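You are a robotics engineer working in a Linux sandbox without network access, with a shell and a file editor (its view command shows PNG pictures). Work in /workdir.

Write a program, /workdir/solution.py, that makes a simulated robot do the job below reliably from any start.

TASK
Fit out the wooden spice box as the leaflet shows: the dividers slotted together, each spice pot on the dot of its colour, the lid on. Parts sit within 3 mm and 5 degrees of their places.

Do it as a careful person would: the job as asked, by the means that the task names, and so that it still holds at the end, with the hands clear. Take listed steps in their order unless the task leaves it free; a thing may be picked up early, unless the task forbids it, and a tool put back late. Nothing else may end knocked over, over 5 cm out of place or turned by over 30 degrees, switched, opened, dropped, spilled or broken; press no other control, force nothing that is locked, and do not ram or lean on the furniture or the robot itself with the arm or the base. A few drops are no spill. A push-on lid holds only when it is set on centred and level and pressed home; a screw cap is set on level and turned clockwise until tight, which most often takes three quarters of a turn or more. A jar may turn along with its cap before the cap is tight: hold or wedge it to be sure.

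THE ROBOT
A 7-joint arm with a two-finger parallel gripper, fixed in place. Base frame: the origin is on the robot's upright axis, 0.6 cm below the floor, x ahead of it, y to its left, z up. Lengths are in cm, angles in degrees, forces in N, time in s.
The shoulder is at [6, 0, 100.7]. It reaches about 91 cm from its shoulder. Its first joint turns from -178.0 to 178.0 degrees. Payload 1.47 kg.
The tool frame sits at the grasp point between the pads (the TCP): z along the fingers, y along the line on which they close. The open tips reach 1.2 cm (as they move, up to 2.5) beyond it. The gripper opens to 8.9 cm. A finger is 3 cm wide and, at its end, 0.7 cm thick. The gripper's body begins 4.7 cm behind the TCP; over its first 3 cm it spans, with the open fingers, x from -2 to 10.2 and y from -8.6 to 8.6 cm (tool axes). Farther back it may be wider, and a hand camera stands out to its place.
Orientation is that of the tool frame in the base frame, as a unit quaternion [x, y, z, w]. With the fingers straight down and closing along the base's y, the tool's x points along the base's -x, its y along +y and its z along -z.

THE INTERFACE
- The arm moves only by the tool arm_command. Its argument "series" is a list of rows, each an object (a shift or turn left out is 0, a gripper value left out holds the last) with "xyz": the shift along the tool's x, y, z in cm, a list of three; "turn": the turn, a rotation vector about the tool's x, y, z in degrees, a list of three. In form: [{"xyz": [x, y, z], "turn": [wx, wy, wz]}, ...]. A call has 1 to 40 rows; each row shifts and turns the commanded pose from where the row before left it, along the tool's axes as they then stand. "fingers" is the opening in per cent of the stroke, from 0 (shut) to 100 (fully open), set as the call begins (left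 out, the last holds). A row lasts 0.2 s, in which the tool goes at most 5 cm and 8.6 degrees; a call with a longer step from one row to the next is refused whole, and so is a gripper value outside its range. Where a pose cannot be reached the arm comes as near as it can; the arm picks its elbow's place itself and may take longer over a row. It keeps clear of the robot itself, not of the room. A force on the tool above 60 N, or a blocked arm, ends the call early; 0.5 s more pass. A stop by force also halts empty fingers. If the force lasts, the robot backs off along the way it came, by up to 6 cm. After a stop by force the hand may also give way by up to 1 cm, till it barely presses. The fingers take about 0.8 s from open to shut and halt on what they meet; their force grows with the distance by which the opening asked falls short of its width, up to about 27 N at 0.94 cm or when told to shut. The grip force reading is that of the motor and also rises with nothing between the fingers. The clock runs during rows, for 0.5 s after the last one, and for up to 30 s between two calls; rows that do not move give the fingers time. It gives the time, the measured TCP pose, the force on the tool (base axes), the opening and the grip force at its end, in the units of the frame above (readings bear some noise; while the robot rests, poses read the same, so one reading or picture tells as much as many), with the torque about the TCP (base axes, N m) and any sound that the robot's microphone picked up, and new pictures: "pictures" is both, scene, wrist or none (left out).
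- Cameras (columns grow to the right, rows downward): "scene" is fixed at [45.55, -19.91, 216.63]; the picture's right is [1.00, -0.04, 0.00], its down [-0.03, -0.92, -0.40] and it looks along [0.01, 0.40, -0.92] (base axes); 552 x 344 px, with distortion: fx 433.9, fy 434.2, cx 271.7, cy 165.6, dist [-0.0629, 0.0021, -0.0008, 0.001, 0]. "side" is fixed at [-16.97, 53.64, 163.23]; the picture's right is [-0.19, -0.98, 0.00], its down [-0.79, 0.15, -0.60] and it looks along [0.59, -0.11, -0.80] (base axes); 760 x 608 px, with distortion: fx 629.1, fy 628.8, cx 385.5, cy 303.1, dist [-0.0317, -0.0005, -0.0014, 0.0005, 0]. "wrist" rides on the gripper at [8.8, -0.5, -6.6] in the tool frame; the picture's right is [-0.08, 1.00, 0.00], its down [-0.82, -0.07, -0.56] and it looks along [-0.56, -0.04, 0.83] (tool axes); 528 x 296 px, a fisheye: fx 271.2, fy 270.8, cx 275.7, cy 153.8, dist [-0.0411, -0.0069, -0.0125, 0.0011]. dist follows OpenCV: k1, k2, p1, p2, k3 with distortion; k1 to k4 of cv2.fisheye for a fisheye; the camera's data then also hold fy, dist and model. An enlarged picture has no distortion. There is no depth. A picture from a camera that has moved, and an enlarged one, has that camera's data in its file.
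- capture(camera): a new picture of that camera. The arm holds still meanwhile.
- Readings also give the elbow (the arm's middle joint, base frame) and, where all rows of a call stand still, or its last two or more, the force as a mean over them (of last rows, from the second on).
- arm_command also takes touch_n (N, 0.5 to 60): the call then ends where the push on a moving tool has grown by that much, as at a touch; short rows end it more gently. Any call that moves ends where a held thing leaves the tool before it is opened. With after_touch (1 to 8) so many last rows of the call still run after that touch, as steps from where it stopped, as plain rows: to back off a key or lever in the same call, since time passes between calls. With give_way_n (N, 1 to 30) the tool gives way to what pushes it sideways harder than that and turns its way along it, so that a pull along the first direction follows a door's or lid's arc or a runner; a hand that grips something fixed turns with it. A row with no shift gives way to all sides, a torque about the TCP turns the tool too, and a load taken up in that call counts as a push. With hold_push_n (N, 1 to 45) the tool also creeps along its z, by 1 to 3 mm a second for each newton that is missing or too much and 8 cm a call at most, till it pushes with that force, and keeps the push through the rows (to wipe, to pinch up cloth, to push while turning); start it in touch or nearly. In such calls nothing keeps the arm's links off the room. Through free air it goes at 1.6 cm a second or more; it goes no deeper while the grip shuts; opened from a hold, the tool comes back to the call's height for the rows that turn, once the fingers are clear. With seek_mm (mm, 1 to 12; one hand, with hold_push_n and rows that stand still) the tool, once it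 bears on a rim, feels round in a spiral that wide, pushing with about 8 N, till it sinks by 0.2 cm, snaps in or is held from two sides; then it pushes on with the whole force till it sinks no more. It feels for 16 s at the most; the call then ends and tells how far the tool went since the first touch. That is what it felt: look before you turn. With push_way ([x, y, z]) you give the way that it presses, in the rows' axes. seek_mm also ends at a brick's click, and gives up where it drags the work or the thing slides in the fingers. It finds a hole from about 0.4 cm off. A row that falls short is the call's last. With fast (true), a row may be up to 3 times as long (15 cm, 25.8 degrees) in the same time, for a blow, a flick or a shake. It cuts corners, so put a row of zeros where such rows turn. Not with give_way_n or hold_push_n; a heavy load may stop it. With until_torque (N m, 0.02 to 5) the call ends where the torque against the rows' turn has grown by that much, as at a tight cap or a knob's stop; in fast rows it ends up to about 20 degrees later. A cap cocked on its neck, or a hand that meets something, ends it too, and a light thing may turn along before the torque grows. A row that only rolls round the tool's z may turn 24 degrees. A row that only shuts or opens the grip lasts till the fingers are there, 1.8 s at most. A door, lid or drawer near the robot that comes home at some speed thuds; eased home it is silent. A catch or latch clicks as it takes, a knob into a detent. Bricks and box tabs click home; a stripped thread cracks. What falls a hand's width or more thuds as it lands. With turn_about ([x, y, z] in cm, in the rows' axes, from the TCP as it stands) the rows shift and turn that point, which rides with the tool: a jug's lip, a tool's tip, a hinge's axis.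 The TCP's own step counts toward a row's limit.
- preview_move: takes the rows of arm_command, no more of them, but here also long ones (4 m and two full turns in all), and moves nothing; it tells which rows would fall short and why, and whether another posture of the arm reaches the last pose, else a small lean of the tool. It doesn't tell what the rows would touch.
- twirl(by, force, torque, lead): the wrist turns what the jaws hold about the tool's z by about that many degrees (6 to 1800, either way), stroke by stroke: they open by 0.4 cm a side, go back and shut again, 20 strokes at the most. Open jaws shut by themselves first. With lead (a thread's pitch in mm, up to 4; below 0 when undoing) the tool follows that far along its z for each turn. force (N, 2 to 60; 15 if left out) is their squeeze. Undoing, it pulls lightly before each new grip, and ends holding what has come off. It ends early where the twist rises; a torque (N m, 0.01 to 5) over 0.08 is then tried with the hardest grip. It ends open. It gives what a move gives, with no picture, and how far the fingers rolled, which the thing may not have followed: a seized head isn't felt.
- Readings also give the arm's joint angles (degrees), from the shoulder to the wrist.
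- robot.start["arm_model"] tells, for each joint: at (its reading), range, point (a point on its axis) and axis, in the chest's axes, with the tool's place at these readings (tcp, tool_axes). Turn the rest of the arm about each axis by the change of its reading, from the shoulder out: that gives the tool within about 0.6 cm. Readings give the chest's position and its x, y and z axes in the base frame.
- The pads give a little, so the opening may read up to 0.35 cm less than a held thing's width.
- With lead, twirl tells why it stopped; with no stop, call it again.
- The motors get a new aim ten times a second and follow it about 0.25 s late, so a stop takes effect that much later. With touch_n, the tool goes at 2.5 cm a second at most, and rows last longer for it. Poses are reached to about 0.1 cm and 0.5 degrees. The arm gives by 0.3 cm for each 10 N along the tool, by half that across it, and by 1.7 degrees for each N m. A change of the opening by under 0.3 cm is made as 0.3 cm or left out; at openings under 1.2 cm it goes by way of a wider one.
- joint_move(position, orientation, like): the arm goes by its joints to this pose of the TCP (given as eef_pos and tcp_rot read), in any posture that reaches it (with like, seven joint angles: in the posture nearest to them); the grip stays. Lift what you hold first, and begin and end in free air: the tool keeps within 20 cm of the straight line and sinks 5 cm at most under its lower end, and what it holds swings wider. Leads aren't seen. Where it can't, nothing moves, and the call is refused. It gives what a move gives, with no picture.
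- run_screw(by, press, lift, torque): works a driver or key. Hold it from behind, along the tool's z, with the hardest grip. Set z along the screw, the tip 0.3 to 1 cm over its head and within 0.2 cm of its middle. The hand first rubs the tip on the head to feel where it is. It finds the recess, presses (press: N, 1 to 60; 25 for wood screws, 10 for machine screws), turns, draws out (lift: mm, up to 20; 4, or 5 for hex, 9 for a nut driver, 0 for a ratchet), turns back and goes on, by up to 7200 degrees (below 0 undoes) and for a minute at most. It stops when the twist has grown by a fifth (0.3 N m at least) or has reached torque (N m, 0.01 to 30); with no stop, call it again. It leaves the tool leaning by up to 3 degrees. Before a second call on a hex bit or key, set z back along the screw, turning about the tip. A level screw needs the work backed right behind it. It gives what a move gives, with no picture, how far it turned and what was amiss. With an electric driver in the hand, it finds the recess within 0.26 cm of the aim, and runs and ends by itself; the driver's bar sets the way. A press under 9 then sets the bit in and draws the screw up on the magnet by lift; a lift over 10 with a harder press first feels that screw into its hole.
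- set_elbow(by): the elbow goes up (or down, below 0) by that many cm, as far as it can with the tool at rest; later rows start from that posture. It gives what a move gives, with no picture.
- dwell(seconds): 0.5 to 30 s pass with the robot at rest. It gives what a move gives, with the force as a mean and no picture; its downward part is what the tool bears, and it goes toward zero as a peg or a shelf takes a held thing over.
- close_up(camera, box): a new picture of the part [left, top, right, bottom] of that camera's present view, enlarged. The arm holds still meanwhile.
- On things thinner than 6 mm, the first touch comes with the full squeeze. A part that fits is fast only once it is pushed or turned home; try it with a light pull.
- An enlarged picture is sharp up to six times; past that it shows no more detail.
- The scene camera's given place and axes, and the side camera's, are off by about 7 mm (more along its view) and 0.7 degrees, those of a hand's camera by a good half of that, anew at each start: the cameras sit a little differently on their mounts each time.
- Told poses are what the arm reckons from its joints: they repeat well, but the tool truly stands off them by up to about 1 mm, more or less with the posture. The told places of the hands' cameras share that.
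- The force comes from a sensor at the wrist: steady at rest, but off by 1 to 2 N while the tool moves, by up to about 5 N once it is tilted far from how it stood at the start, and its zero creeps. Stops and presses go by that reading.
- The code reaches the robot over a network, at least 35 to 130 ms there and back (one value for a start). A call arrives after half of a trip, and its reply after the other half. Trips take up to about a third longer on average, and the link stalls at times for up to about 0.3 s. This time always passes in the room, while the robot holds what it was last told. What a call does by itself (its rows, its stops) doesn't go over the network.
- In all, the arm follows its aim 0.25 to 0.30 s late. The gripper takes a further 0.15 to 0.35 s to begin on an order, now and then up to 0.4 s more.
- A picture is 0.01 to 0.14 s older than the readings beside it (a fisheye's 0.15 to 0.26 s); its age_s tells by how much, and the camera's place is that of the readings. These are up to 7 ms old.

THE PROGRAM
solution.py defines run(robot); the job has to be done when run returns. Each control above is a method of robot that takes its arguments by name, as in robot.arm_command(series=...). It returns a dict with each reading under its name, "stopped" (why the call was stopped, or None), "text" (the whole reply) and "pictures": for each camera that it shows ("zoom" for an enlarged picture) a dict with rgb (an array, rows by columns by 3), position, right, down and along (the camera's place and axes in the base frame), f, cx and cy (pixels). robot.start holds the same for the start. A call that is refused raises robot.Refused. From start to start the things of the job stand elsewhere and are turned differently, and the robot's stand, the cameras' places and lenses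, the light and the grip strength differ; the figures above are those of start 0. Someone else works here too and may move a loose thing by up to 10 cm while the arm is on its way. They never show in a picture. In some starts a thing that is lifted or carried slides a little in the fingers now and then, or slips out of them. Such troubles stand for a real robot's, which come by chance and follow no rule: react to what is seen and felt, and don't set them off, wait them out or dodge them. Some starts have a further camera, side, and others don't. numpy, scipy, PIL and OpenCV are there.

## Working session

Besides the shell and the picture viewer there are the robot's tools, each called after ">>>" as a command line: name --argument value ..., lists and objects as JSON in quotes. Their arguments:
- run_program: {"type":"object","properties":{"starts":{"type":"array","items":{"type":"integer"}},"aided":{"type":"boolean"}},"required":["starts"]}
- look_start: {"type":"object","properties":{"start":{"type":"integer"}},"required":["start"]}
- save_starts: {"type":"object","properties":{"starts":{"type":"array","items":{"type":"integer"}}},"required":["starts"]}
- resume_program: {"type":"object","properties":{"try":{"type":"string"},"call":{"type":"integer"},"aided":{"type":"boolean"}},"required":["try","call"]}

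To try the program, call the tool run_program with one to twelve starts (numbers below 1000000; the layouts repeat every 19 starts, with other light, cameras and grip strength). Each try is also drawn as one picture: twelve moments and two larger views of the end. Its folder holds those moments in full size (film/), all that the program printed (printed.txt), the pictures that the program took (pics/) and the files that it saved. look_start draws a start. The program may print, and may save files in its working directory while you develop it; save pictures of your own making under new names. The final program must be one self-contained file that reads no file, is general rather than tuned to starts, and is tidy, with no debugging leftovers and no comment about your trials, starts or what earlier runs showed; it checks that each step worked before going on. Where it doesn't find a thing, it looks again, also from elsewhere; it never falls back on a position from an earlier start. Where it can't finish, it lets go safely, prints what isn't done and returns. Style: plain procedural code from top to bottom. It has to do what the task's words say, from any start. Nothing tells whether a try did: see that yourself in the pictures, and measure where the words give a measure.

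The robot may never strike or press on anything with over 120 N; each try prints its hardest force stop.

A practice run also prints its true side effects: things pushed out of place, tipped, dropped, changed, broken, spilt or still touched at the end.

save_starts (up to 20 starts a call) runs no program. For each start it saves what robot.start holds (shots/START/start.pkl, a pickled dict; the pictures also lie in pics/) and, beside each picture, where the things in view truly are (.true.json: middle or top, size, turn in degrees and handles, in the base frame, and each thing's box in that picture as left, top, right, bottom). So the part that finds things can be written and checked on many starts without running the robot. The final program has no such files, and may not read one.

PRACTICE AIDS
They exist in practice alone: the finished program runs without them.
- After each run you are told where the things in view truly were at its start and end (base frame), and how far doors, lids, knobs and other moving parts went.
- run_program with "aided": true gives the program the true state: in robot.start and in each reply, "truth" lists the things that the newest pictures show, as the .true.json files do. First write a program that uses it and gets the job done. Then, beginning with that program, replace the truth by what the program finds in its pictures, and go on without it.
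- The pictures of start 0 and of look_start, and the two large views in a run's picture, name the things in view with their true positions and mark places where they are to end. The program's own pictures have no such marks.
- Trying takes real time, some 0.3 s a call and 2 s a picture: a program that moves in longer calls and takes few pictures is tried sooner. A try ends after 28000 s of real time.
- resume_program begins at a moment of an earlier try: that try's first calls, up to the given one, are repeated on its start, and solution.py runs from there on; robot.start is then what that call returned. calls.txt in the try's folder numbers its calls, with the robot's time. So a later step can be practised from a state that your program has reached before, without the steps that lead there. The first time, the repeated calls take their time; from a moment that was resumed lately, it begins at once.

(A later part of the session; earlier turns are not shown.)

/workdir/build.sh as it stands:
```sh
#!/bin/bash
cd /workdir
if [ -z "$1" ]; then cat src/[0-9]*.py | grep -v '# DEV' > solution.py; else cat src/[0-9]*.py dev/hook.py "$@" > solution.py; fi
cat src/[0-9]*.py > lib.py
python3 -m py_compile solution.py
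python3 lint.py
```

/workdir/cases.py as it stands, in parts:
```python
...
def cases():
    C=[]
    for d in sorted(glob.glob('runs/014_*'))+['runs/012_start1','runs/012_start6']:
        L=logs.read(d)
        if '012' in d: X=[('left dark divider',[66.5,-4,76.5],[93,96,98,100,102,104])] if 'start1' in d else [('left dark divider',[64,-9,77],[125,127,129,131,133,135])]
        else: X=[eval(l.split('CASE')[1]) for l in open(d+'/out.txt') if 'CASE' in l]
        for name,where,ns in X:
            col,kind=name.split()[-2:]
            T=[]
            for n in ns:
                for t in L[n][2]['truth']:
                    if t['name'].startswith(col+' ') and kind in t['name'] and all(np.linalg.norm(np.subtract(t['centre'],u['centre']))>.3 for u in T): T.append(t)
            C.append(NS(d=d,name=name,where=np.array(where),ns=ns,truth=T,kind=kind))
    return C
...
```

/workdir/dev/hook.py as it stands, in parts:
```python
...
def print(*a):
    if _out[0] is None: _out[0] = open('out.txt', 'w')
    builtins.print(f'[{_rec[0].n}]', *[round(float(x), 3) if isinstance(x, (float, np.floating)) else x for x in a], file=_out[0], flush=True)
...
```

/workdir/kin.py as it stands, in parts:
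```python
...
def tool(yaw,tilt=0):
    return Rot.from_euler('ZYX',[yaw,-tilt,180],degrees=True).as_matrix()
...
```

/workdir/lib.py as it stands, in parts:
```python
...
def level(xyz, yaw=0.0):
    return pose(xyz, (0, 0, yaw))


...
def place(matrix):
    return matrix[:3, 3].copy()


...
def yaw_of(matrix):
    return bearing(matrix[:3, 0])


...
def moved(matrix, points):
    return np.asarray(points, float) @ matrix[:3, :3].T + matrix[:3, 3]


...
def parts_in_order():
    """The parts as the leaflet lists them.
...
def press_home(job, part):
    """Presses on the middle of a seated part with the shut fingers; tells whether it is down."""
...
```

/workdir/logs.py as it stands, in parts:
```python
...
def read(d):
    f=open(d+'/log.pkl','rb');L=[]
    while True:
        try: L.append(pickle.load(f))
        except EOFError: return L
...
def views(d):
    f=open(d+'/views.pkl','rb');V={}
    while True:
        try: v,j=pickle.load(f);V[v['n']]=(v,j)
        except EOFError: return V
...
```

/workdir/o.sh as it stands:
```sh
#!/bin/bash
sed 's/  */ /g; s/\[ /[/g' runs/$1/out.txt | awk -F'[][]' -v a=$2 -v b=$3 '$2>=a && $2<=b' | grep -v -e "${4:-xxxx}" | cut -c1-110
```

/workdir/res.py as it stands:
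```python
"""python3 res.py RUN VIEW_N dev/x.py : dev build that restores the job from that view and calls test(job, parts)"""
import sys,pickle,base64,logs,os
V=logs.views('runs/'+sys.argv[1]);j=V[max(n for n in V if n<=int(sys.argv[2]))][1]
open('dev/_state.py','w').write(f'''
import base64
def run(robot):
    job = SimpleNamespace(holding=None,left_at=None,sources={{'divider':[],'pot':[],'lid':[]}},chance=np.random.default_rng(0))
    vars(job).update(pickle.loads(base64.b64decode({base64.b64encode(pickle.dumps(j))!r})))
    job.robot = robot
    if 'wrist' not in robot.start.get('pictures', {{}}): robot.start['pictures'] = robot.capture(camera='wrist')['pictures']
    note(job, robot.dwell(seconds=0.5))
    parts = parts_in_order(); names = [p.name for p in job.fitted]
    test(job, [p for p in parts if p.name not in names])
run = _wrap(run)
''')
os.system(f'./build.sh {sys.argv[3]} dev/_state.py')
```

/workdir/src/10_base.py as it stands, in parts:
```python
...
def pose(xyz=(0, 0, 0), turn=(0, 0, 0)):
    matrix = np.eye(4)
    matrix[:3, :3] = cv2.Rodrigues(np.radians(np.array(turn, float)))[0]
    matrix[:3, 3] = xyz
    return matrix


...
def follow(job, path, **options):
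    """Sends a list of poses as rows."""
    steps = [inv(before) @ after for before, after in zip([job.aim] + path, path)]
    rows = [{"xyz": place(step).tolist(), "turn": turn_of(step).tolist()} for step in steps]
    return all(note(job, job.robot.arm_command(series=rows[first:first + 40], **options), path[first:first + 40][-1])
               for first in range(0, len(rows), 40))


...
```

```bash
cd /workdir && ./o.sh 016_start5 60 125; ./o.sh 016_start5 410 440; python3 - <<'EOF'
import logs
L=logs.read('runs/016_start5')
for i in range(428,440):
    n,k,r=L[i]
    print(i,n,len(k.get('series',[])),{a:b for a,b in k.items() if a!='series'},r.get('eef_pos'),r.get('force'),r.get('joint angles'),r.get('width'))
print(L[436][1]['series'][:3])
EOF
```

```text
[60] see front pale divider 0.744 [0. 0.03 -0.05] [0. 0. -0.2]
[63] see front pale divider 0.702 [0. 0. -0.] [0. 0. -0.11]
[65] reach 0.035
[66] grip 0.61 [-0.97 -0. 0.59] 0.0 [-0.5, -0.4, 0.1]
[70] see front pale divider 0.43
[70] EVENT unseen in hand
[70] box 0.989 [0.06 -0.04 0. ] 0.009
[72] see front pale divider 0.43
[72] EVENT unseen in hand
[72] box 0.976 [-0.02 0.02 0. ] 0.018
[72] off 0.089 [-0.07 0.02 4.86] [0.09 0.18 0.02]
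[74] see front pale divider 0.43
[74] EVENT unseen in hand
[74] box 0.98 [0.03 -0.02 0. ] 0.0
[74] off 0.102 [0.01 0.07 4.88] [0.02 0.23 0.2 ]
[76] see front pale divider 0.43
[76] EVENT unseen in hand
[76] box 0.973 [-0.02 0.06 0. ] -0.019
[76] off 0.118 [-0.09 0.01 4.78] [0.04 0.28 0.17]
[78] see front pale divider 0.43
[78] EVENT unseen in hand
[78] box 0.983 [0.02 -0.04 0. ] 0.017
[78] off 0.04 [-0.01 -0.03 4.84] [-0.21 -0.06 -0.01]
[79] down 3.112 [-0.5, -0.5, -0.1] [0.09, -0.04, 0.0]
[81] EVENT rubbed front pale divider 0.602
[87] press 1.328 [-0.7, -0.4, 10.4]
[88] EVENT unseated front pale divider
[88] PART front pale divider 1 157.4
[104] dividers [0.85, 0.76, 0.41]
[104] dividers [0.67, 0.63, 0.63]
[104] pots 1 [0.1]
[104] fallen [(21.6, 6.0, 13), (14.1, 4.5, 7), (13.3, 0.2, 178), (13.3, 3.9, 13), (13.1, 3.8, 12), (12.9, 4.4,
[104] EVENT fallen front pale divider 13
[109] reach 0.1
[110] grip 0.61 [-1.06 -0. 0.67] 12.9 [0.1, 0.2, -0.1]
[114] see front pale divider 0.971 [0.01 -0.02 0. ] [0. 0. -0.53]
[114] box 0.989 [0. -0.01 0. ] -0.028
[116] see front pale divider 0.829 [0. 0.01 -0. ] [-0. 0. 0.04]
[116] box 0.973 [-0. 0.01 0. ] 0.004
[116] off 0.048 [-0.04 0. 4.82] [-0.23 0.11 0.04]
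[117] down -0.027 [-0.5, -0.5, 1.1] [-0.07, -0.15, -0.03]
[123] press -0.082 [-2.9, -1.1, 10.4]
[410] box 0.827 [0.02 0.03 0. ] -0.001
[410] see purple pot 0.999 [-0.05 -0.01 0. ] [0. 0. 0.]
[410] PART lid 0 758.2
[412] see lid 0.937 [0.02 -0.02 0. ] [0. 0. -0.12]
[415] see lid 0.757 [-0.06 0.1 -0.03] [0. 0. -0.]
[418] see lid 0.694 [-0.01 -0.01 0.1 ] [0. 0. 0.08]
[420] reach 0.058
[421] grip 2.82 [-0.72 -0. 3.31] 21.0 [-1.4, 0.2, -0.4]
[425] see lid 0.846 [-0.06 0.02 0.03] [0.23 -0.37 -0.07]
[425] box 0.867 [-0.03 0. 0. ] 0.023
[425] off 0.223 [0.11 0. 4.41] [0.18 -0.25 -0.38]
[427] see lid 0.847 [0. -0. 0.] [0.03 0.06 0. ]
[427] box 0.856 [0. -0.01 0. ] -0.012
[427] off 0.184 [0.12 -0.02 4.41] [-0.16 -0.3 0.16]
[429] see lid 0.847 [0. -0. -0.] [0.04 0.02 -0.02]
[429] box 0.859 [-0.01 0.03 0. ] -0.006
[429] off 0.076 [0.04 0.03 4.4 ] [-0.02 -0.08 -0.08]
[430] down 0.128 [-0.9, -0.2, -4.0] [0.06, -0.1, -0.04]
[436] !! ['stops so far: 1, the hardest at 60 N', 'stopped in row 1: the force on the tool passed its limit at
[436] press -0.032 [-0.8, -0.9, 1.4]
[437] !! ['stops so far: 1, the hardest at 60 N']
[438] !! ['stops so far: 1, the hardest at 60 N']
[439] see lid 0.909 [0.06 0.08 0. ] [0. 0. 0.06]
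[439] The spice box is fitted out.
428 arm_command 5 {} [54.16, 26.26, 87.88] [-1.0, -0.3, -4.6] [47.8, 11.3, -18.1, 126.3, -11.0, 24.0, 31.5] 2.82
429 close_up 0 {'camera': 'wrist', 'box': [54, 0, 468, 274]} None None None None
430 arm_command 15 {'touch_n': 3.5} [54.26, 26.21, 83.62] [-0.9, -0.2, -4.0] [46.7, 16.7, -17.3, 127.6, -10.2, 17.4, 31.7] 2.82
431 arm_command 3 {'fingers': 39.32584269662921} [54.24, 26.17, 83.66] [-0.6, -0.3, -0.5] [46.7, 16.6, -17.4, 127.7, -10.2, 17.4, 31.7] 3.52
432 arm_command 5 {} [54.15, 26.24, 88.19] [-0.7, -0.1, -0.5] [47.2, 10.9, -17.5, 126.3, -11.1, 24.4, 31.4] 3.52
433 arm_command 7 {} [54.61, 26.25, 88.39] [-0.6, -0.3, 0.0] [39.5, 21.0, -12.5, 104.2, 5.1, 55.6, 16.3] 3.52
434 arm_command 3 {'fingers': 0.0} [54.61, 26.25, 88.39] [-0.4, -0.1, 0.0] [39.6, 21.0, -12.5, 104.2, 5.1, 55.6, 16.8] 0.0
435 arm_command 12 {'touch_n': 3} [54.64, 26.21, 85.36] [-1.3, -0.6, 0.4] [39.1, 23.5, -11.9, 106.0, 5.7, 51.4, 16.4] 0.0
436 arm_command 10 {'hold_push_n': 10} [54.6, 26.19, 85.36] [-0.8, -0.9, 1.4] [39.1, 23.4, -12.0, 106.1, 5.7, 51.4, 16.4] 0.0
437 arm_command 3 {} [54.68, 26.21, 89.93] [-0.6, -0.2, -0.1] [39.2, 19.9, -12.2, 103.1, 4.6, 57.7, 17.1] 0.0
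438 arm_command 10 {} [50.81, 24.54, 100.64] [-0.8, -0.1, -0.4] [40.2, -7.2, -11.0, 124.9, -2.6, 42.1, 2.4] 0.0
439 close_up 0 {'camera': 'wrist', 'box': [114, 0, 409, 274]} None None None None
[{'xyz': [7.105427357601002e-15, -3.552713678800501e-15, 0.0], 'turn': [6.255670279137182e-18, -7.703686833095915e-18, -4.3480424157268174e-16]}, {'xyz': [7.105427357601002e-15, -3.552713678800501e-15, 0.0], 'turn': [6.255670279137182e-18, -7.703686833095915e-18, -4.3480424157268174e-16]}, {'xyz': [7.105427357601002e-15, -3.552713678800501e-15, 0.0], 'turn': [6.255670279137182e-18, -7.703686833095915e-18, -4.3480424157268174e-16]}]
```

```bash
cd /workdir && ./o.sh 016_start9 370 490 | grep -v ' off\| box'; echo; ./o.sh 016_start12 245 262; ./o.sh 016_start2 25 60
```

```text
[372] see lid 0.785 [0.14 0.11 0.03] [0. 0. 0.13]
[375] see lid 0.742 [0.01 0.01 0.05] [0. 0. 0.14]
[377] reach 0.053
[378] grip 2.75 [-1.07 -0.01 3.07] 30.0 [-1.1, -0.2, 0.4]
[382] see lid 0.908 [-0.03 0.05 0.01] [-0.67 0.16 -0.05]
[384] see lid 0.901 [0.01 -0.01 -0.01] [0.03 0.06 -0.03]
[385] down 0.125 [-1.1, 0.0, -1.8] [0.04, -0.03, 0.12]
[391] press -0.04 [-4.0, 1.1, 10.7]
[394] see lid 0.881 [0.18 0.09 0. ] [0. 0. 0.06]
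[394] EVENT unseated lid
[394] PART lid 1 674.6
[396] see lid 0.629 [0.1 0.34 0. ] [0. 0. 0.26]
[399] see lid 0.43
[415] dividers [0.75, 0.72, 0.46]
[415] dividers [0.84, 0.75, 0.66]
[415] pots 9 [0.01, 0.02, 0.03, 0.05, 0.02, 0.04, 0.07, 0.06, 0.37]
[415] fallen [(28.7, 6.5, 1)]
[415] EVENT fallen lid 1
[420] reach 0.105
[421] grip 2.8 [-0.72 -0. 3.24] 21.502 [-0.9, -0.4, 0.9]
[425] see lid 0.849 [-0.05 -0.09 0.06] [0.44 0.06 -0.01]
[427] see lid 0.844 [-0. 0. -0.] [-0.04 0.01 0.02]
[428] down 0.104 [-0.4, -0.6, -2.8] [0.1, -0.06, 0.04]
[434] press -0.07 [-3.1, 0.6, 8.8]
[437] see lid 0.888 [0.2 0.14 0. ] [0. 0. 0.05]
[437] EVENT unseated lid
[437] PART lid 2 769.8
[439] see lid 0.662 [0.13 0.38 0. ] [0. 0. 0.4]
[442] see lid 0.43
[459] dividers [0.75, 0.73, 0.51]
[459] dividers [0.85, 0.74, 0.66]
[459] pots 9 [0.01, 0.02, 0.02, 0.05, 0.04, 0.04, 0.06, 0.38, 0.06]
[459] fallen [(29.4, 6.6, 0)]
[459] EVENT fallen lid 0
[464] reach 0.057
[465] grip 2.8 [-0.69 -0.01 3.24] 21.122 [-0.5, -0.3, 0.3]
[469] see lid 0.856 [0.1 -0.05 0.06] [0.12 0.61 -0.1 ]
[471] see lid 0.822 [-0. -0.01 -0. ] [0.03 -0. -0.01]
[473] see lid 0.837 [0. 0. -0.] [-0.01 0.01 0. ]
[474] down 0.108 [-0.8, -0.7, -2.4] [0.16, -0.11, 0.05]
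[480] press -0.06 [-4.0, 1.2, 10.8]
[483] see lid 0.884 [0.14 0.1 0. ] [0. 0. 0.04]

[245] pots 6 [0.03, 0.02, 0.06, 0.01, 0.1, 0.06]
[245] see white pot 0.99 [-0. -0.21 0. ] [0. 0. 0.]
[248] see white pot 0.986 [-0.03 -0.01 0.01] [0. 0. 0.]
[251] see white pot 0.677 [0.02 -0. 0.1 ] [0. 0. 0.]
[253] reach 0.681
[254] grip 0.0 [-0.01 0. 1.92] 0.0 [0.0, -0.1, 0.6]
[254] EVENT missed white pot
[256] PART white pot 1 455.5
[259] pots 4 [0.04, 0.1, 0.05, 0.01]
[259] see white pot 0.995 [-0.13 -0.08 0. ] [0. 0. 0.]
[262] see white pot 1.0 [0.01 0.02 0.02] [0. 0. 0.]
[27] see back pale divider 0.899 [-0.04 -0.07 0.28] [0. 0. 0.05]
[29] reach 0.085
[30] grip 0.59 [-0.99 0. 0.65] 0.0 [0.2, 0.1, 0.3]
[34] see back pale divider 0.558 [-0.09 -0.02 -0. ] [-0. -0. -0.05]
[34] box 0.985 [-0.02 -0.02 0. ] -0.011
[36] see back pale divider 0.43
[36] EVENT unseen in hand
[36] box 0.968 [0. 0.02 0. ] -0.018
[36] off 0.172 [-0.16 -0.03 4.81] [0.08 0.04 -0.13]
[38] see back pale divider 0.43
[38] EVENT unseen in hand
[38] box 0.974 [-0.03 -0.01 0. ] -0.018
[38] off 0.146 [-0.05 -0.09 4.8 ] [0.09 0.04 -0.29]
[40] see back pale divider 0.43
[40] EVENT unseen in hand
[40] box 0.974 [0. 0.01 0. ] 0.007
[40] off 0.035 [-0.02 -0.01 4.77] [0.03 0.07 -0.1 ]
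[41] down 1.168 [0.0, -0.1, 0.7] [-0.03, -0.04, 0.02]
[47] press -0.008 [-3.3, -1.2, 11.3]
[51] box 0.973 [0. 0.05 0. ] -0.031
[51] see back pale divider 0.851 [-0. 0.03 0. ] [0. 0. 0.01]
[51] PART front pale divider 0 94.6
[53] dividers [0.83, 0.46, 0.45]
[53] see front pale divider 0.999 [0.06 0.04 0. ] [0. 0. 0.41]
[56] see front pale divider 0.881 [-0.05 -0.01 0.05] [0. 0. -0.01]
[59] see front pale divider 0.965 [-0.04 -0.03 0.08] [0. 0. 0.02]
```

```bash
cd /workdir && cat slides.py moves.py; python3 slides.py 016_start5 | head -20; python3 slides.py 016_start2 | head -20;  python3 slides.py 016_start1 | head -20; python3 moves.py 016_start12 | head -30; python3 logs.py 016_start5 70 78 016_start2 36 163 016_start12 248 251 259 016_start5 92
```

```text
import logs,sys,glob,numpy as np
from scipy.spatial.transform import Rotation as R
np.set_printoptions(precision=2,suppress=True,linewidth=200)
for d in sorted(sum([glob.glob(f'runs/{a}*') for a in sys.argv[1:]],[])):
    try:L=logs.read(d)
    except Exception: continue
    last=None;out=[];picks=0
    for n,(name,k,r) in enumerate(L):
        if 'eef_pos' not in r or not r.get('truth'): continue
        if 'left the tool' in r['text'] and last: out.append(f'DROP {last[0]} pick{picks} @{n} t+{r["time"]-t0:.1f}')
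        if r['grip_force']<10 or r['width']<.3: last=None;continue
        T=[t for t in r['truth'] if any(w in t['name'] for w in('pale d','dark d','spice pot','box lid'))]
        t=min(T,key=lambda t:np.linalg.norm(np.subtract(t['centre'],r['eef_pos'])+(0,0,2.5)))
        off=R.from_quat(r['tcp_rot']).inv().apply(np.subtract(t['centre'],r['eef_pos']))
        lean=np.degrees(np.arcsin(R.from_quat(r['tcp_rot']).as_matrix()[2,0]))
        if last is None: t0=r['time'];picks+=1
        elif last[0]==t['name'] and (np.linalg.norm(off-last[1])>.2 or abs(t['tilt']-last[2])>1) and 'touch_n' not in k: out.append(f'slide {t["name"]} pick{picks} @{n} t+{r["time"]-t0:.1f} {off-last[1]} tilt {last[2]}->{t["tilt"]} tool {last[3]:.1f}->{lean:.1f}')
        last=(t['name'],off,t['tilt'],lean)
    print(d,picks);[print('   ',o) for o in out]
import logs,sys,glob,numpy as np
for d in sorted(sum([glob.glob(f'runs/{a}*') for a in sys.argv[1:]],[])):
    L=logs.read(d);last={}
    for i,(n,k,r) in enumerate(L):
        if 'eef_pos' in r: p=r['eef_pos'];g=r['grip_force']
        for t in r.get('truth',[]):
            nm=t['name']
            if 'centre' not in t or nm.endswith('divider'): continue
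            if nm in last:
                o=last[nm];dd=np.linalg.norm(np.subtract(o['centre'],t['centre']))
                near=np.linalg.norm(np.subtract(p,t['centre'])[:2])<5 and ('pot' in nm or 'lid' in nm)
                if not near and (dd>.4 or abs((o['yaw']-t['yaw']+180)%360-180)>2): print(d[5:],i,n,nm,o['centre'],o['yaw'],'->',t['centre'],t['yaw'],t['tilt'],'tcp',np.round(p))
            last[nm]=t
runs/016_start5 15
    slide pale divider pick3 @113 t+4.1 [-0.05 -0.03  0.04] tilt 13->0 tool -12.8->-0.2
runs/016_start2 14
    slide pale divider pick1 @31 t+1.4 [-0.    0.06  1.1 ] tilt 0->0 tool -0.1->-0.1
    slide dark divider pick4 @148 t+7.9 [ 0.04 -0.01  0.43] tilt 0->4 tool 0.1->0.1
runs/016_start1 15
    DROP yellow spice pot pick5 @157 t+2.7
    slide purple spice pot pick14 @354 t+7.8 [0.11 0.12 0.62] tilt 0->0 tool -0.1->0.1
    slide spice box lid pick15 @393 t+6.6 [-0.49 -0.1   0.05] tilt 0->1 tool 32.9->33.1
runs/016_start10 14
    slide pale divider pick1 @32 t+6.4 [0.03 0.08 0.39] tilt 0->1 tool -0.1->0.0
    slide white spice pot pick9 @246 t+7.2 [-0.05  0.04  0.64] tilt 0->0 tool 6.0->6.0
runs/016_start11 14
runs/016_start12 14
016_start12 253 arm_command white spice pot [44.6, 23.8, 76.1] 153.0 -> [50.0, 23.8, 76.1] 155.0 0 tcp [45. 24. 80.]
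016_start12 255 arm_command white spice pot [50.0, 23.8, 76.1] 155.0 -> [50.8, 24.0, 76.1] 157.0 0 tcp [45. 24. 80.]
```

View /workdir/pics/m.png

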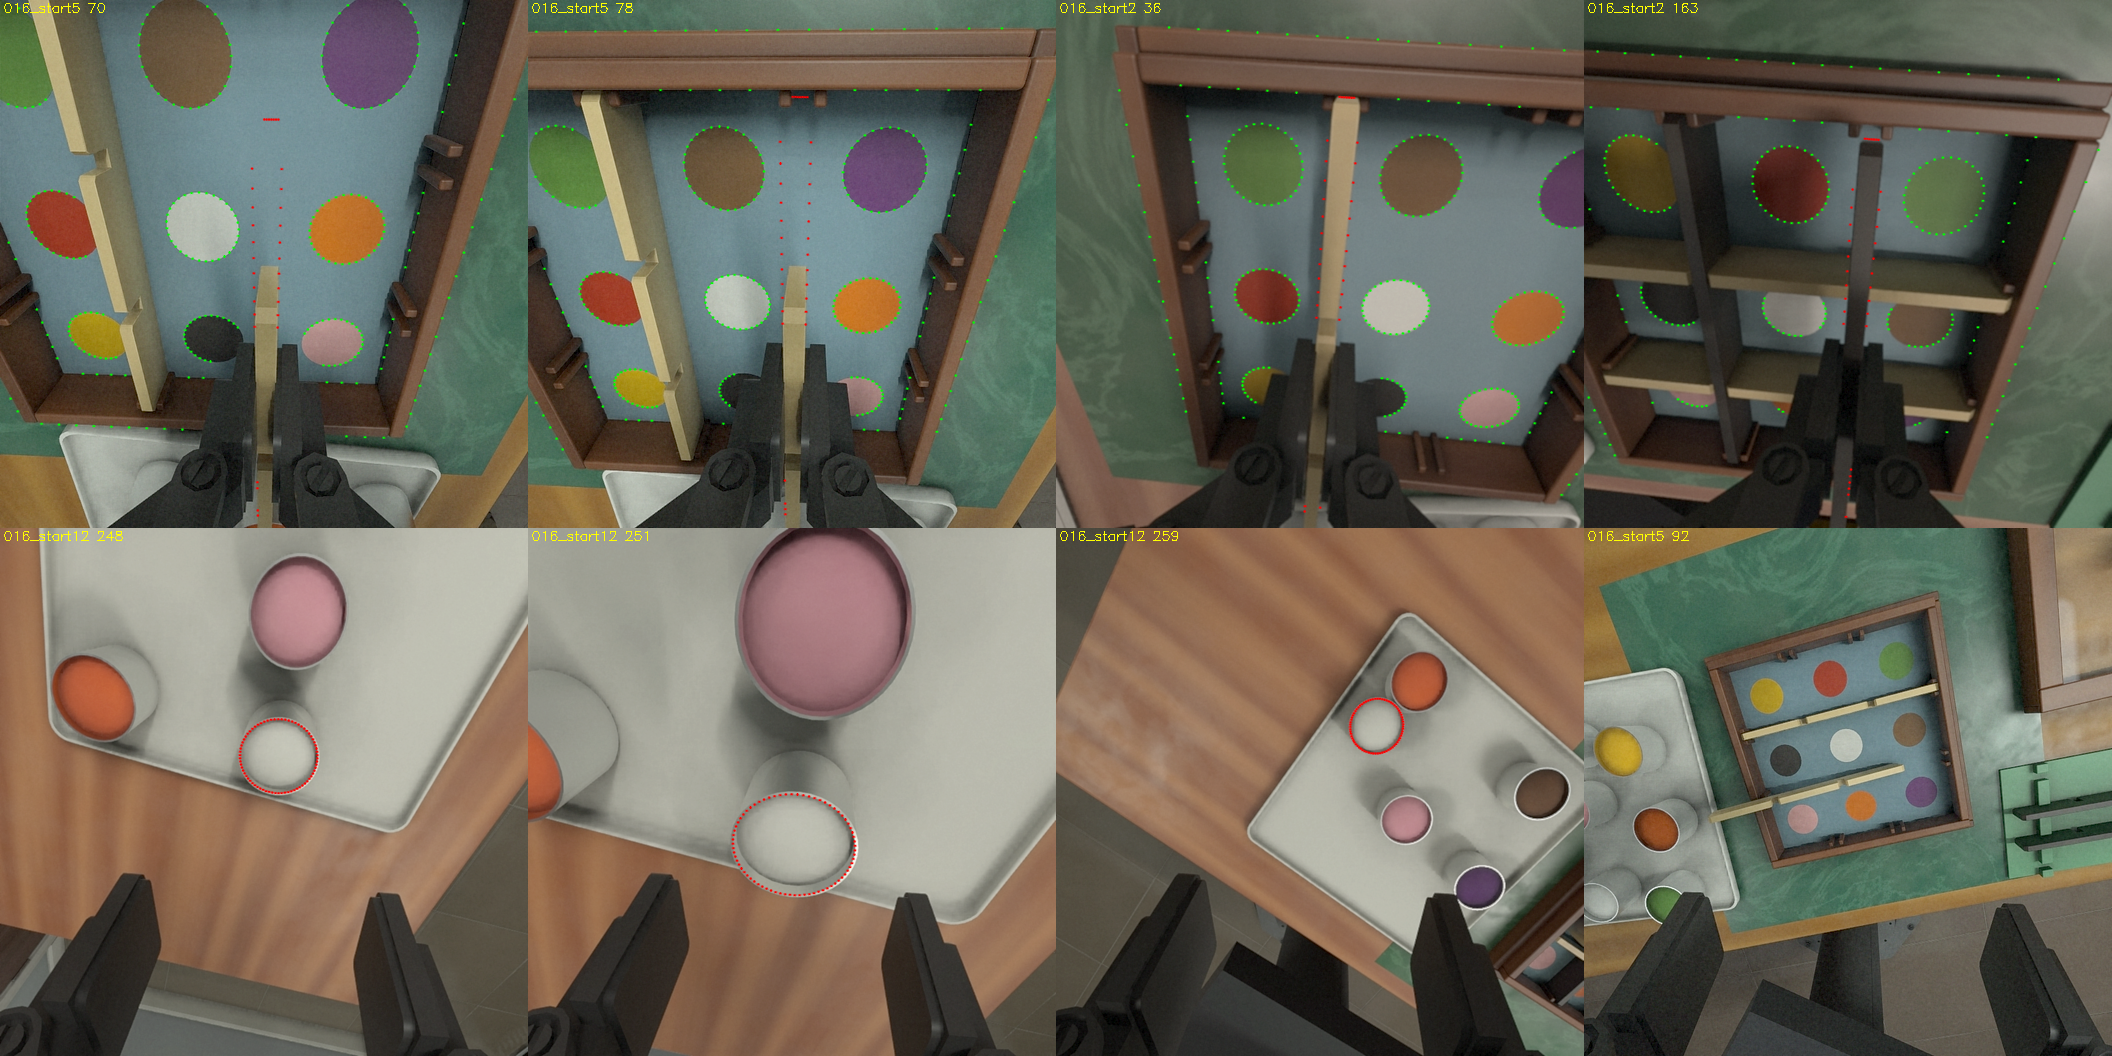

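```bash
cd /workdir && ./o.sh 016_start5 52 60; python3 - <<'EOF'
import logs
L=logs.read('runs/016_start5')
for i in range(52,70):
    n,k,r=L[i]
    print(i,n,r.get('eef_pos'),[(t['centre'],t['tilt']) for t in r.get('truth',[]) if 'pale' in t['name']])
L=logs.read('runs/016_start12')
for i in range(249,257):
    n,k,r=L[i]
    print(i,n,r.get('eef_pos'),r.get('force'),r.get('stopped'),[(t['centre'],t['tilt']) for t in r.get('truth',[]) if 'white s' in t['name']])
EOF
python3 logs.py 016_start5 57 60 63
```

```text
[55] box 0.987 [-0.04 0.05 0. ] 0.081
[55] see back pale divider 0.871 [-0.32 -0. 0. ] [0. 0. 0.01]
[55] PART front pale divider 0 98.2
[57] dividers [0.65, 0.45, 0.39]
[57] see front pale divider 0.778 [0. 0.01 0. ] [0. 0. -0.14]
[60] see front pale divider 0.744 [0. 0.03 -0.05] [0. 0. -0.2]
52 arm_command [57.13, 28.37, 84.34] [([57.4, -4.8, 76.3], 0), ([57.1, 28.4, 76.5], 0)]
53 arm_command [57.1, 28.39, 89.33] [([57.4, -4.8, 76.3], 0), ([57.1, 28.4, 76.5], 0)]
54 arm_command [53.27, 26.61, 98.13] [([57.4, -4.8, 76.3], 0), ([57.1, 28.4, 76.5], 0)]
55 close_up None [([57.4, -4.8, 76.3], 0), ([57.1, 28.4, 76.5], 0)]
56 arm_command [65.58, 0.23, 105.52] [([57.4, -4.8, 76.3], 0), ([57.1, 28.4, 76.5], 0)]
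57 close_up None [([57.4, -4.8, 76.3], 0), ([57.1, 28.4, 76.5], 0)]
58 arm_command [65.58, 0.23, 105.53] [([57.4, -4.8, 76.3], 0), ([57.1, 28.4, 76.5], 0)]
59 arm_command [61.11, -9.22, 92.42] [([57.4, -4.8, 76.3], 0), ([57.1, 28.4, 76.5], 0)]
60 close_up None [([57.4, -4.8, 76.3], 0), ([57.1, 28.4, 76.5], 0)]
61 arm_command [61.06, -9.28, 89.27] [([57.4, -4.8, 76.3], 0), ([57.1, 28.4, 76.5], 0)]
62 arm_command [61.06, -9.22, 82.89] [([57.4, -4.8, 76.3], 0), ([57.1, 28.4, 76.5], 0)]
63 close_up None [([57.4, -4.8, 76.3], 0), ([57.1, 28.4, 76.5], 0)]
64 arm_command [61.08, -9.23, 82.92] [([57.4, -4.8, 76.3], 0), ([57.1, 28.4, 76.5], 0)]
65 arm_command [61.04, -9.23, 78.41] [([57.4, -4.8, 76.3], 0), ([57.1, 28.4, 76.5], 0)]
66 arm_command [61.03, -9.22, 78.41] [([57.4, -4.8, 76.3], 0), ([57.1, 28.4, 76.5], 0)]
67 arm_command [61.04, -9.24, 80.42] [([57.4, -4.8, 78.4], 0), ([57.1, 28.4, 76.5], 0)]
68 arm_command [60.97, -9.29, 83.5] [([57.4, -4.8, 81.4], 0), ([57.1, 28.4, 76.5], 0)]
69 arm_command [50.1, 26.31, 83.8] [([46.3, 30.6, 81.7], 0), ([57.1, 28.4, 76.5], 0)]
249 arm_command [44.65, 23.82, 88.54] [0.0, 0.0, 0.6] None [([44.6, 23.8, 76.1], 0)]
250 arm_command [44.63, 23.76, 84.06] [-0.1, 0.4, 0.7] None [([44.6, 23.8, 76.1], 0)]
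251 close_up None None None [([44.6, 23.8, 76.1], 0)]
252 arm_command [44.73, 23.76, 84.2] [0.0, 0.1, 0.3] None [([44.6, 23.8, 76.1], 0)]
253 arm_command [44.7, 23.73, 80.36] [0.2, 0.2, 0.5] stopped in row 15: the force on the tool changed by as much as was asked; the commanded pose now lies on the row's line, as far along as the tool got [([50.0, 23.8, 76.1], 0)]
254 arm_command [44.67, 23.77, 80.37] [0.0, -0.1, 0.6] None [([50.0, 23.8, 76.1], 0)]
255 arm_command [44.67, 23.77, 80.37] [0.0, 0.2, 0.1] None [([50.8, 24.0, 76.1], 0)]
256 arm_command [44.63, 23.74, 84.94] [-0.1, 0.3, 0.4] None [([50.8, 24.0, 76.1], 0)]
```

View /workdir/pics/m.png

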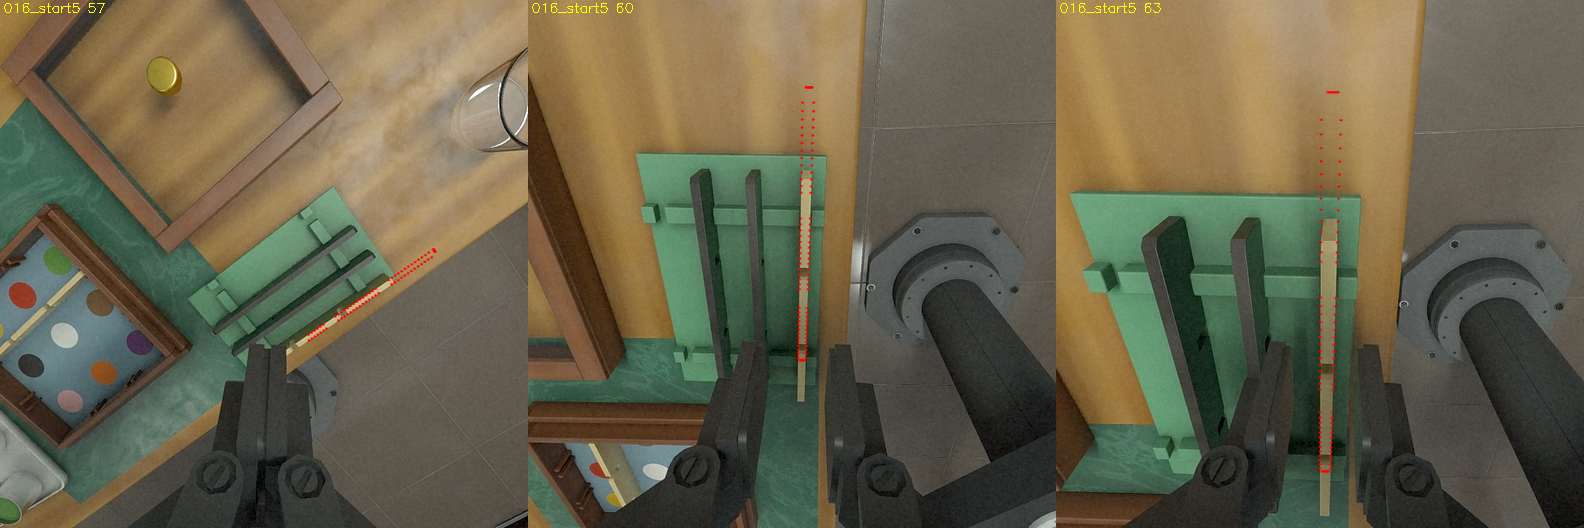

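```bash
cd /workdir && cat > blk.py <<'EOF'
import logs,sys,glob,re,numpy as np
from lib import *
np.set_printoptions(precision=2,suppress=True,linewidth=200)
for d in sorted(sum([glob.glob(f'runs/{a}*') for a in sys.argv[2:]],[])):
    L=logs.read(d);V=logs.views(d)
    for l in open(d+'/out.txt'):
        n=int(l[1:l.find(']')]) if l.startswith('[') else 0
        if 'PART' in l: name=' '.join(l.split()[2:-2]);sees=[]
        if ' grip ' in l: sees=[];g=n
        if ' see ' in l: sees.append(re.sub(' +',' ',l.split(name)[1].split(']')[0].strip()) if name in l else '')
        if '  down ' in l and sys.argv[1] in name:
            p=[p for p in parts_in_order() if p.name==name][0]
            T=L[n-1][2]['truth'];b=[t for t in T if 'wooden' in t['name']][0]
            B=level(np.subtract(b['centre'],(0,0,1.2)),yaw_of(V[n-1][1]['box']))
            t=min([t for t in T if p.kind in t['name'] and 'rest' not in t['name']],key=lambda t:norm(np.subtract(t['centre'],place(V[n-1][0]['tool']))))
            print(d[5:],name[:10],n,'down',l.split()[2],moved(inv(B@p.seat),t['centre']),t['tilt'],sees[0])
EOF
python3 blk.py divider 016
```

```text
016_start1 back pale  38 down 0.17 [-0.11 -0.05  3.2 ] 0 1.0 [0.01 0.03 0.
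016_start1 front pale 70 down 0.185 [-0.03  0.01  3.2 ] 0 0.971 [-0.02 0.03 0.
016_start1 left dark  100 down 3.125 [-0.17  0.03  3.2 ] 0 0.857 [0.6 0.02 0.
016_start1 right dark 130 down 3.436 [ 0.04 -0.07  3.  ] 0 0.815 [-0.05 0.04 0.
016_start10 back pale  36 down 0.755 [ 0.08 -0.02  2.7 ] 2 1.0 [ 0.04 -0.05 0.
016_start10 front pale 64 down 0.076 [ 0.09 -0.02  3.3 ] 0 1.0 [-0.03 -0.02 0.
016_start10 left dark  95 down 2.994 [ 0.09 -0.02  3.4 ] 0 0.919 [-0.03 -0.02 0.
016_start10 right dark 127 down 0.064 [ 0.08 -0.02  3.2 ] 0 0.946 [-0. -0.03 0.
016_start11 back pale  38 down -0.185 [-0.05  0.05  3.4 ] 0 0.932 [-0.44 -0. 0.
016_start11 front pale 69 down 0.138 [-0.04 -0.05  3.2 ] 0 0.921 [-0.04 0.01 0.
016_start11 left dark  97 down -0.05 [-0.04 -0.05  3.4 ] 0 0.71 [-0.02 -0.03 -0.
016_start11 right dark 125 down 0.103 [-0.05  0.05  3.1 ] 0 0.763 [-0.04 -0.06 -0.
016_start12 back pale  42 down -0.077 [-0.06  0.05  3.4 ] 0 0.969 [ 0.03 -0.06 0.
016_start12 front pale 77 down -0.147 [-0.06 -0.05  3.5 ] 0 0.943 [ 0.59 -0.05 0.
016_start12 left dark  111 down 0.037 [0.04 0.05 3.3 ] 0 0.969 [ 0.04 -0.05 -0.
016_start12 right dark 141 down -0.147 [-0.06  0.05  3.6 ] 0 0.878 [ 0. -0.07 0.
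016_start2 back pale  41 down 1.168 [-0.07 -0.02  2.1 ] 0 0.558 [-0.09 -0.02 -0.
016_start2 front pale 71 down 0.148 [-0.   -0.09  3.2 ] 0 1.0 [-0.03 -0.04 0.
016_start2 left dark  103 down 0.071 [-0.   -0.09  3.2 ] 0 0.889 [-0.01 -0.04 0.
016_start2 right dark 156 down 2.462 [ 0.78 -0.06  2.8 ] 4 0.788 [ 0.15 -0.04 0.
016_start2 right dark 166 down 2.032 [ 0.08 -0.03  3.1 ] 7 0.788 [ 0.15 -0.04 0.
016_start3 back pale  38 down 0.18 [-0.04 -0.03  3.1 ] 0 0.974 [-0.03 -0.03 0.
016_start3 front pale 72 down 0.15 [0.02 0.05 3.1 ] 0 1.0 [-0.02 -0.02 -0.
016_start3 left dark  103 down 0.071 [-0.04 -0.03  3.2 ] 0 0.921 [-0.05 -0.04 0.
016_start3 right dark 135 down 0.099 [ 0.1  -0.02  3.2 ] 0 0.921 [-0.03 -0.04 0.
016_start4 back pale  37 down 0.117 [-0.01 -0.03  3.1 ] 0 1.0 [0.01 0. 0.
016_start4 front pale 67 down 0.525 [0.06 0.05 3.  ] 2 1.0 [-0.04 -0.01 0.
016_start4 left dark  99 down 0.163 [-0.01 -0.03  3.1 ] 0 0.909 [ 0.01 -0.01 0.
016_start4 right dark 131 down -0.008 [0.06 0.05 3.4 ] 0 0.909 [ 0.01 -0. 0.
016_start5 back pale  45 down -0.112 [0.03 0.06 3.5 ] 0 0.971 [ 0.02 -0.02 -0.
016_start5 front pale 79 down 3.112 [ 4.72 -0.03  3.4 ] 0 0.43
016_start5 front pale 117 down -0.027 [-0.03 -0.02  3.4 ] 0 0.971 [ 0.01 -0.02 0.
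016_start5 left dark  149 down -0.011 [-0.03 -0.02  3.4 ] 0 0.943 [ 0.01 -0.02 0.
016_start5 right dark 177 down -0.019 [-0.03 -0.02  3.4 ] 0 0.886 [ 0.01 -0.02 0.
016_start7 back pale  40 down -0.13 [-0.03  0.06  3.5 ] 0 0.972 [-0.01 0.01 0.
016_start7 front pale 70 down -0.144 [ 0.05 -0.01  3.5 ] 0 0.972 [-0. -0. 0.
016_start7 left dark  100 down -0.143 [ 0.05 -0.01  3.5 ] 0 1.0 [-0.01 -0.03 0.
016_start7 right dark 128 down -0.01 [ 0.05 -0.01  3.3 ] 0 0.943 [ 0.02 0.02 -0.
016_start9 back pale  38 down 0.227 [-0.07 -0.04  3.  ] 0 1.0 [-0.02 0.02 0.
016_start9 front pale 71 down -0.021 [-0.08 -0.04  3.3 ] 0 1.0 [-0. 0.01 0.
016_start9 left dark  99 down 0.032 [-0.08 -0.04  3.3 ] 0 0.862 [-0.01 0. 0.
016_start9 right dark 131 down 0.004 [0.01 0.06 3.3 ] 0 1.0 [ 0.02 -0.02 0.
```

```bash
cd /workdir && cat > dev/x.py <<'EOF'
def test(job, parts):
    z=job.tool[2,3]
    for i in range(3):
        follow(job, [job.aim] * 10, hold_push_n=10); print('push', job.tool[2,3]-z, job.readings['force'])
    part=parts[-1]
    for i in range(14):
        job.box = job.box @ pose(job.chance.normal(0,.08,3)*(1,1,0))
        press_home(job, part)
EOF
python3 res.py 016_start5 435 dev/x.py
```

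```text
unused ['_views'] lines 1492
```

>>> resume_program --try "016_start5" --call 435 --aided true

```text
start 5: the program ran to its end; ended at 943 s after 75 calls; force stops 1, the hardest at 60 N; side effects: none; picture: runs/017_start5/film.png
truly, at the start (base frame, cm): wooden spice box middle [54.5, 26.2, 76.2], turned -49.0 degrees; pale divider middle [57.4, -4.8, 76.3], turned 129.0 degrees; dark divider middle [60.1, -2.7, 76.3], turned 129.0 degrees; pale divider middle [65.3, 1.6, 76.3], turned -51.0 degrees; dark divider middle [62.7, -0.5, 76.3], turned -51.0 degrees; yellow spice pot middle [44.1, 45.5, 76.9], turned 13.0 degrees; red spice pot middle [30.7, 52.6, 76.9], turned -67.0 degrees; green spice pot middle [30.4, 35.8, 76.9], turned 8.0 degrees; black spice pot middle [25.0, 50.2, 76.9], turned -48.0 degrees; white spice pot middle [26.8, 43.0, 76.9], turned -36.0 degrees; brown spice pot middle [41.4, 51.7, 76.9], turned 159.0 degrees; pink spice pot middle [35.8, 48.7, 76.9], turned 119.0 degrees; orange spice pot middle [38.3, 39.7, 76.9], turned 143.0 degrees; purple spice pot middle [35.7, 57.5, 76.9], turned 83.0 degrees; spice box lid middle [81.7, 10.3, 77.5], turned -49.0 degrees; white parts tray middle [34.6, 48.0, 74.9], turned -54.0 degrees
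truly, at the end (base frame, cm): wooden spice box middle [54.8, 26.3, 76.2], turned -49.0 degrees; pale divider middle [52.3, 24.1, 76.5], turned 131.0 degrees; dark divider middle [52.6, 28.8, 76.5], turned -139.0 degrees; pale divider middle [57.3, 28.5, 76.5], turned -49.0 degrees; dark divider middle [57.0, 23.7, 76.5], turned 41.0 degrees; yellow spice pot middle [55.3, 35.7, 77.2], turned 69.0 degrees; red spice pot middle [59.7, 30.7, 77.2], turned -66.0 degrees; green spice pot middle [64.2, 25.7, 77.2], turned 18.0 degrees; black spice pot middle [50.3, 31.4, 77.2], turned -22.0 degrees; white spice pot middle [54.7, 26.3, 77.2], turned -14.0 degrees; brown spice pot middle [59.0, 21.3, 77.2], turned 159.0 degrees; pink spice pot middle [45.2, 26.9, 77.2], turned 166.0 degrees; orange spice pot middle [49.7, 21.9, 77.2], turned 178.0 degrees; purple spice pot middle [54.0, 16.8, 77.2], turned 136.0 degrees; spice box lid middle [54.9, 26.4, 79.7], turned -49.0 degrees; divider rest middle [61.4, -1.6, 75.0], turned -51.0 degrees
```

```bash
cd /workdir && grep -v "60 N'\]" runs/017_start5/out.txt | cut -c1-150
```

```text
[1]   !! ['taken']
[2]   !! ['stops so far: 1, the hardest at 60 N', 'stopped: the force on the tool passed its limit at 60 N (the readings are from after the stop); the
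[3] push -0.01 [-5.4, -2.7, 10.6]
[4] push -0.01 [-5.5, -2.8, 10.7]
[5] push -0.01 [-5.5, -2.9, 10.6]
[9]   press -0.062 [-5.5, -2.7, 10.4]
[14]   press -0.052 [-4.6, -2.7, 9.1]
[19]   press -0.062 [-3.6, -2.3, 9.9]
[24]   press -0.032 [-4.9, -2.5, 11.0]
[29]   press -0.042 [-5.4, -2.7, 10.8]
[34]   press -0.062 [-5.3, -2.8, 10.6]
[39]   press -0.042 [-5.2, -2.5, 10.3]
[44]   press -0.032 [-5.6, -2.8, 10.5]
[49]   press -0.042 [-4.3, -2.3, 9.1]
[54]   press -0.052 [-3.5, -2.5, 10.0]
[59]   press -0.042 [-4.8, -2.7, 9.9]
[64]   press -0.052 [-5.7, -2.9, 10.6]
[69]   press -0.052 [-5.5, -2.9, 10.6]
[74]   press -0.042 [-5.2, -2.7, 10.3]
```

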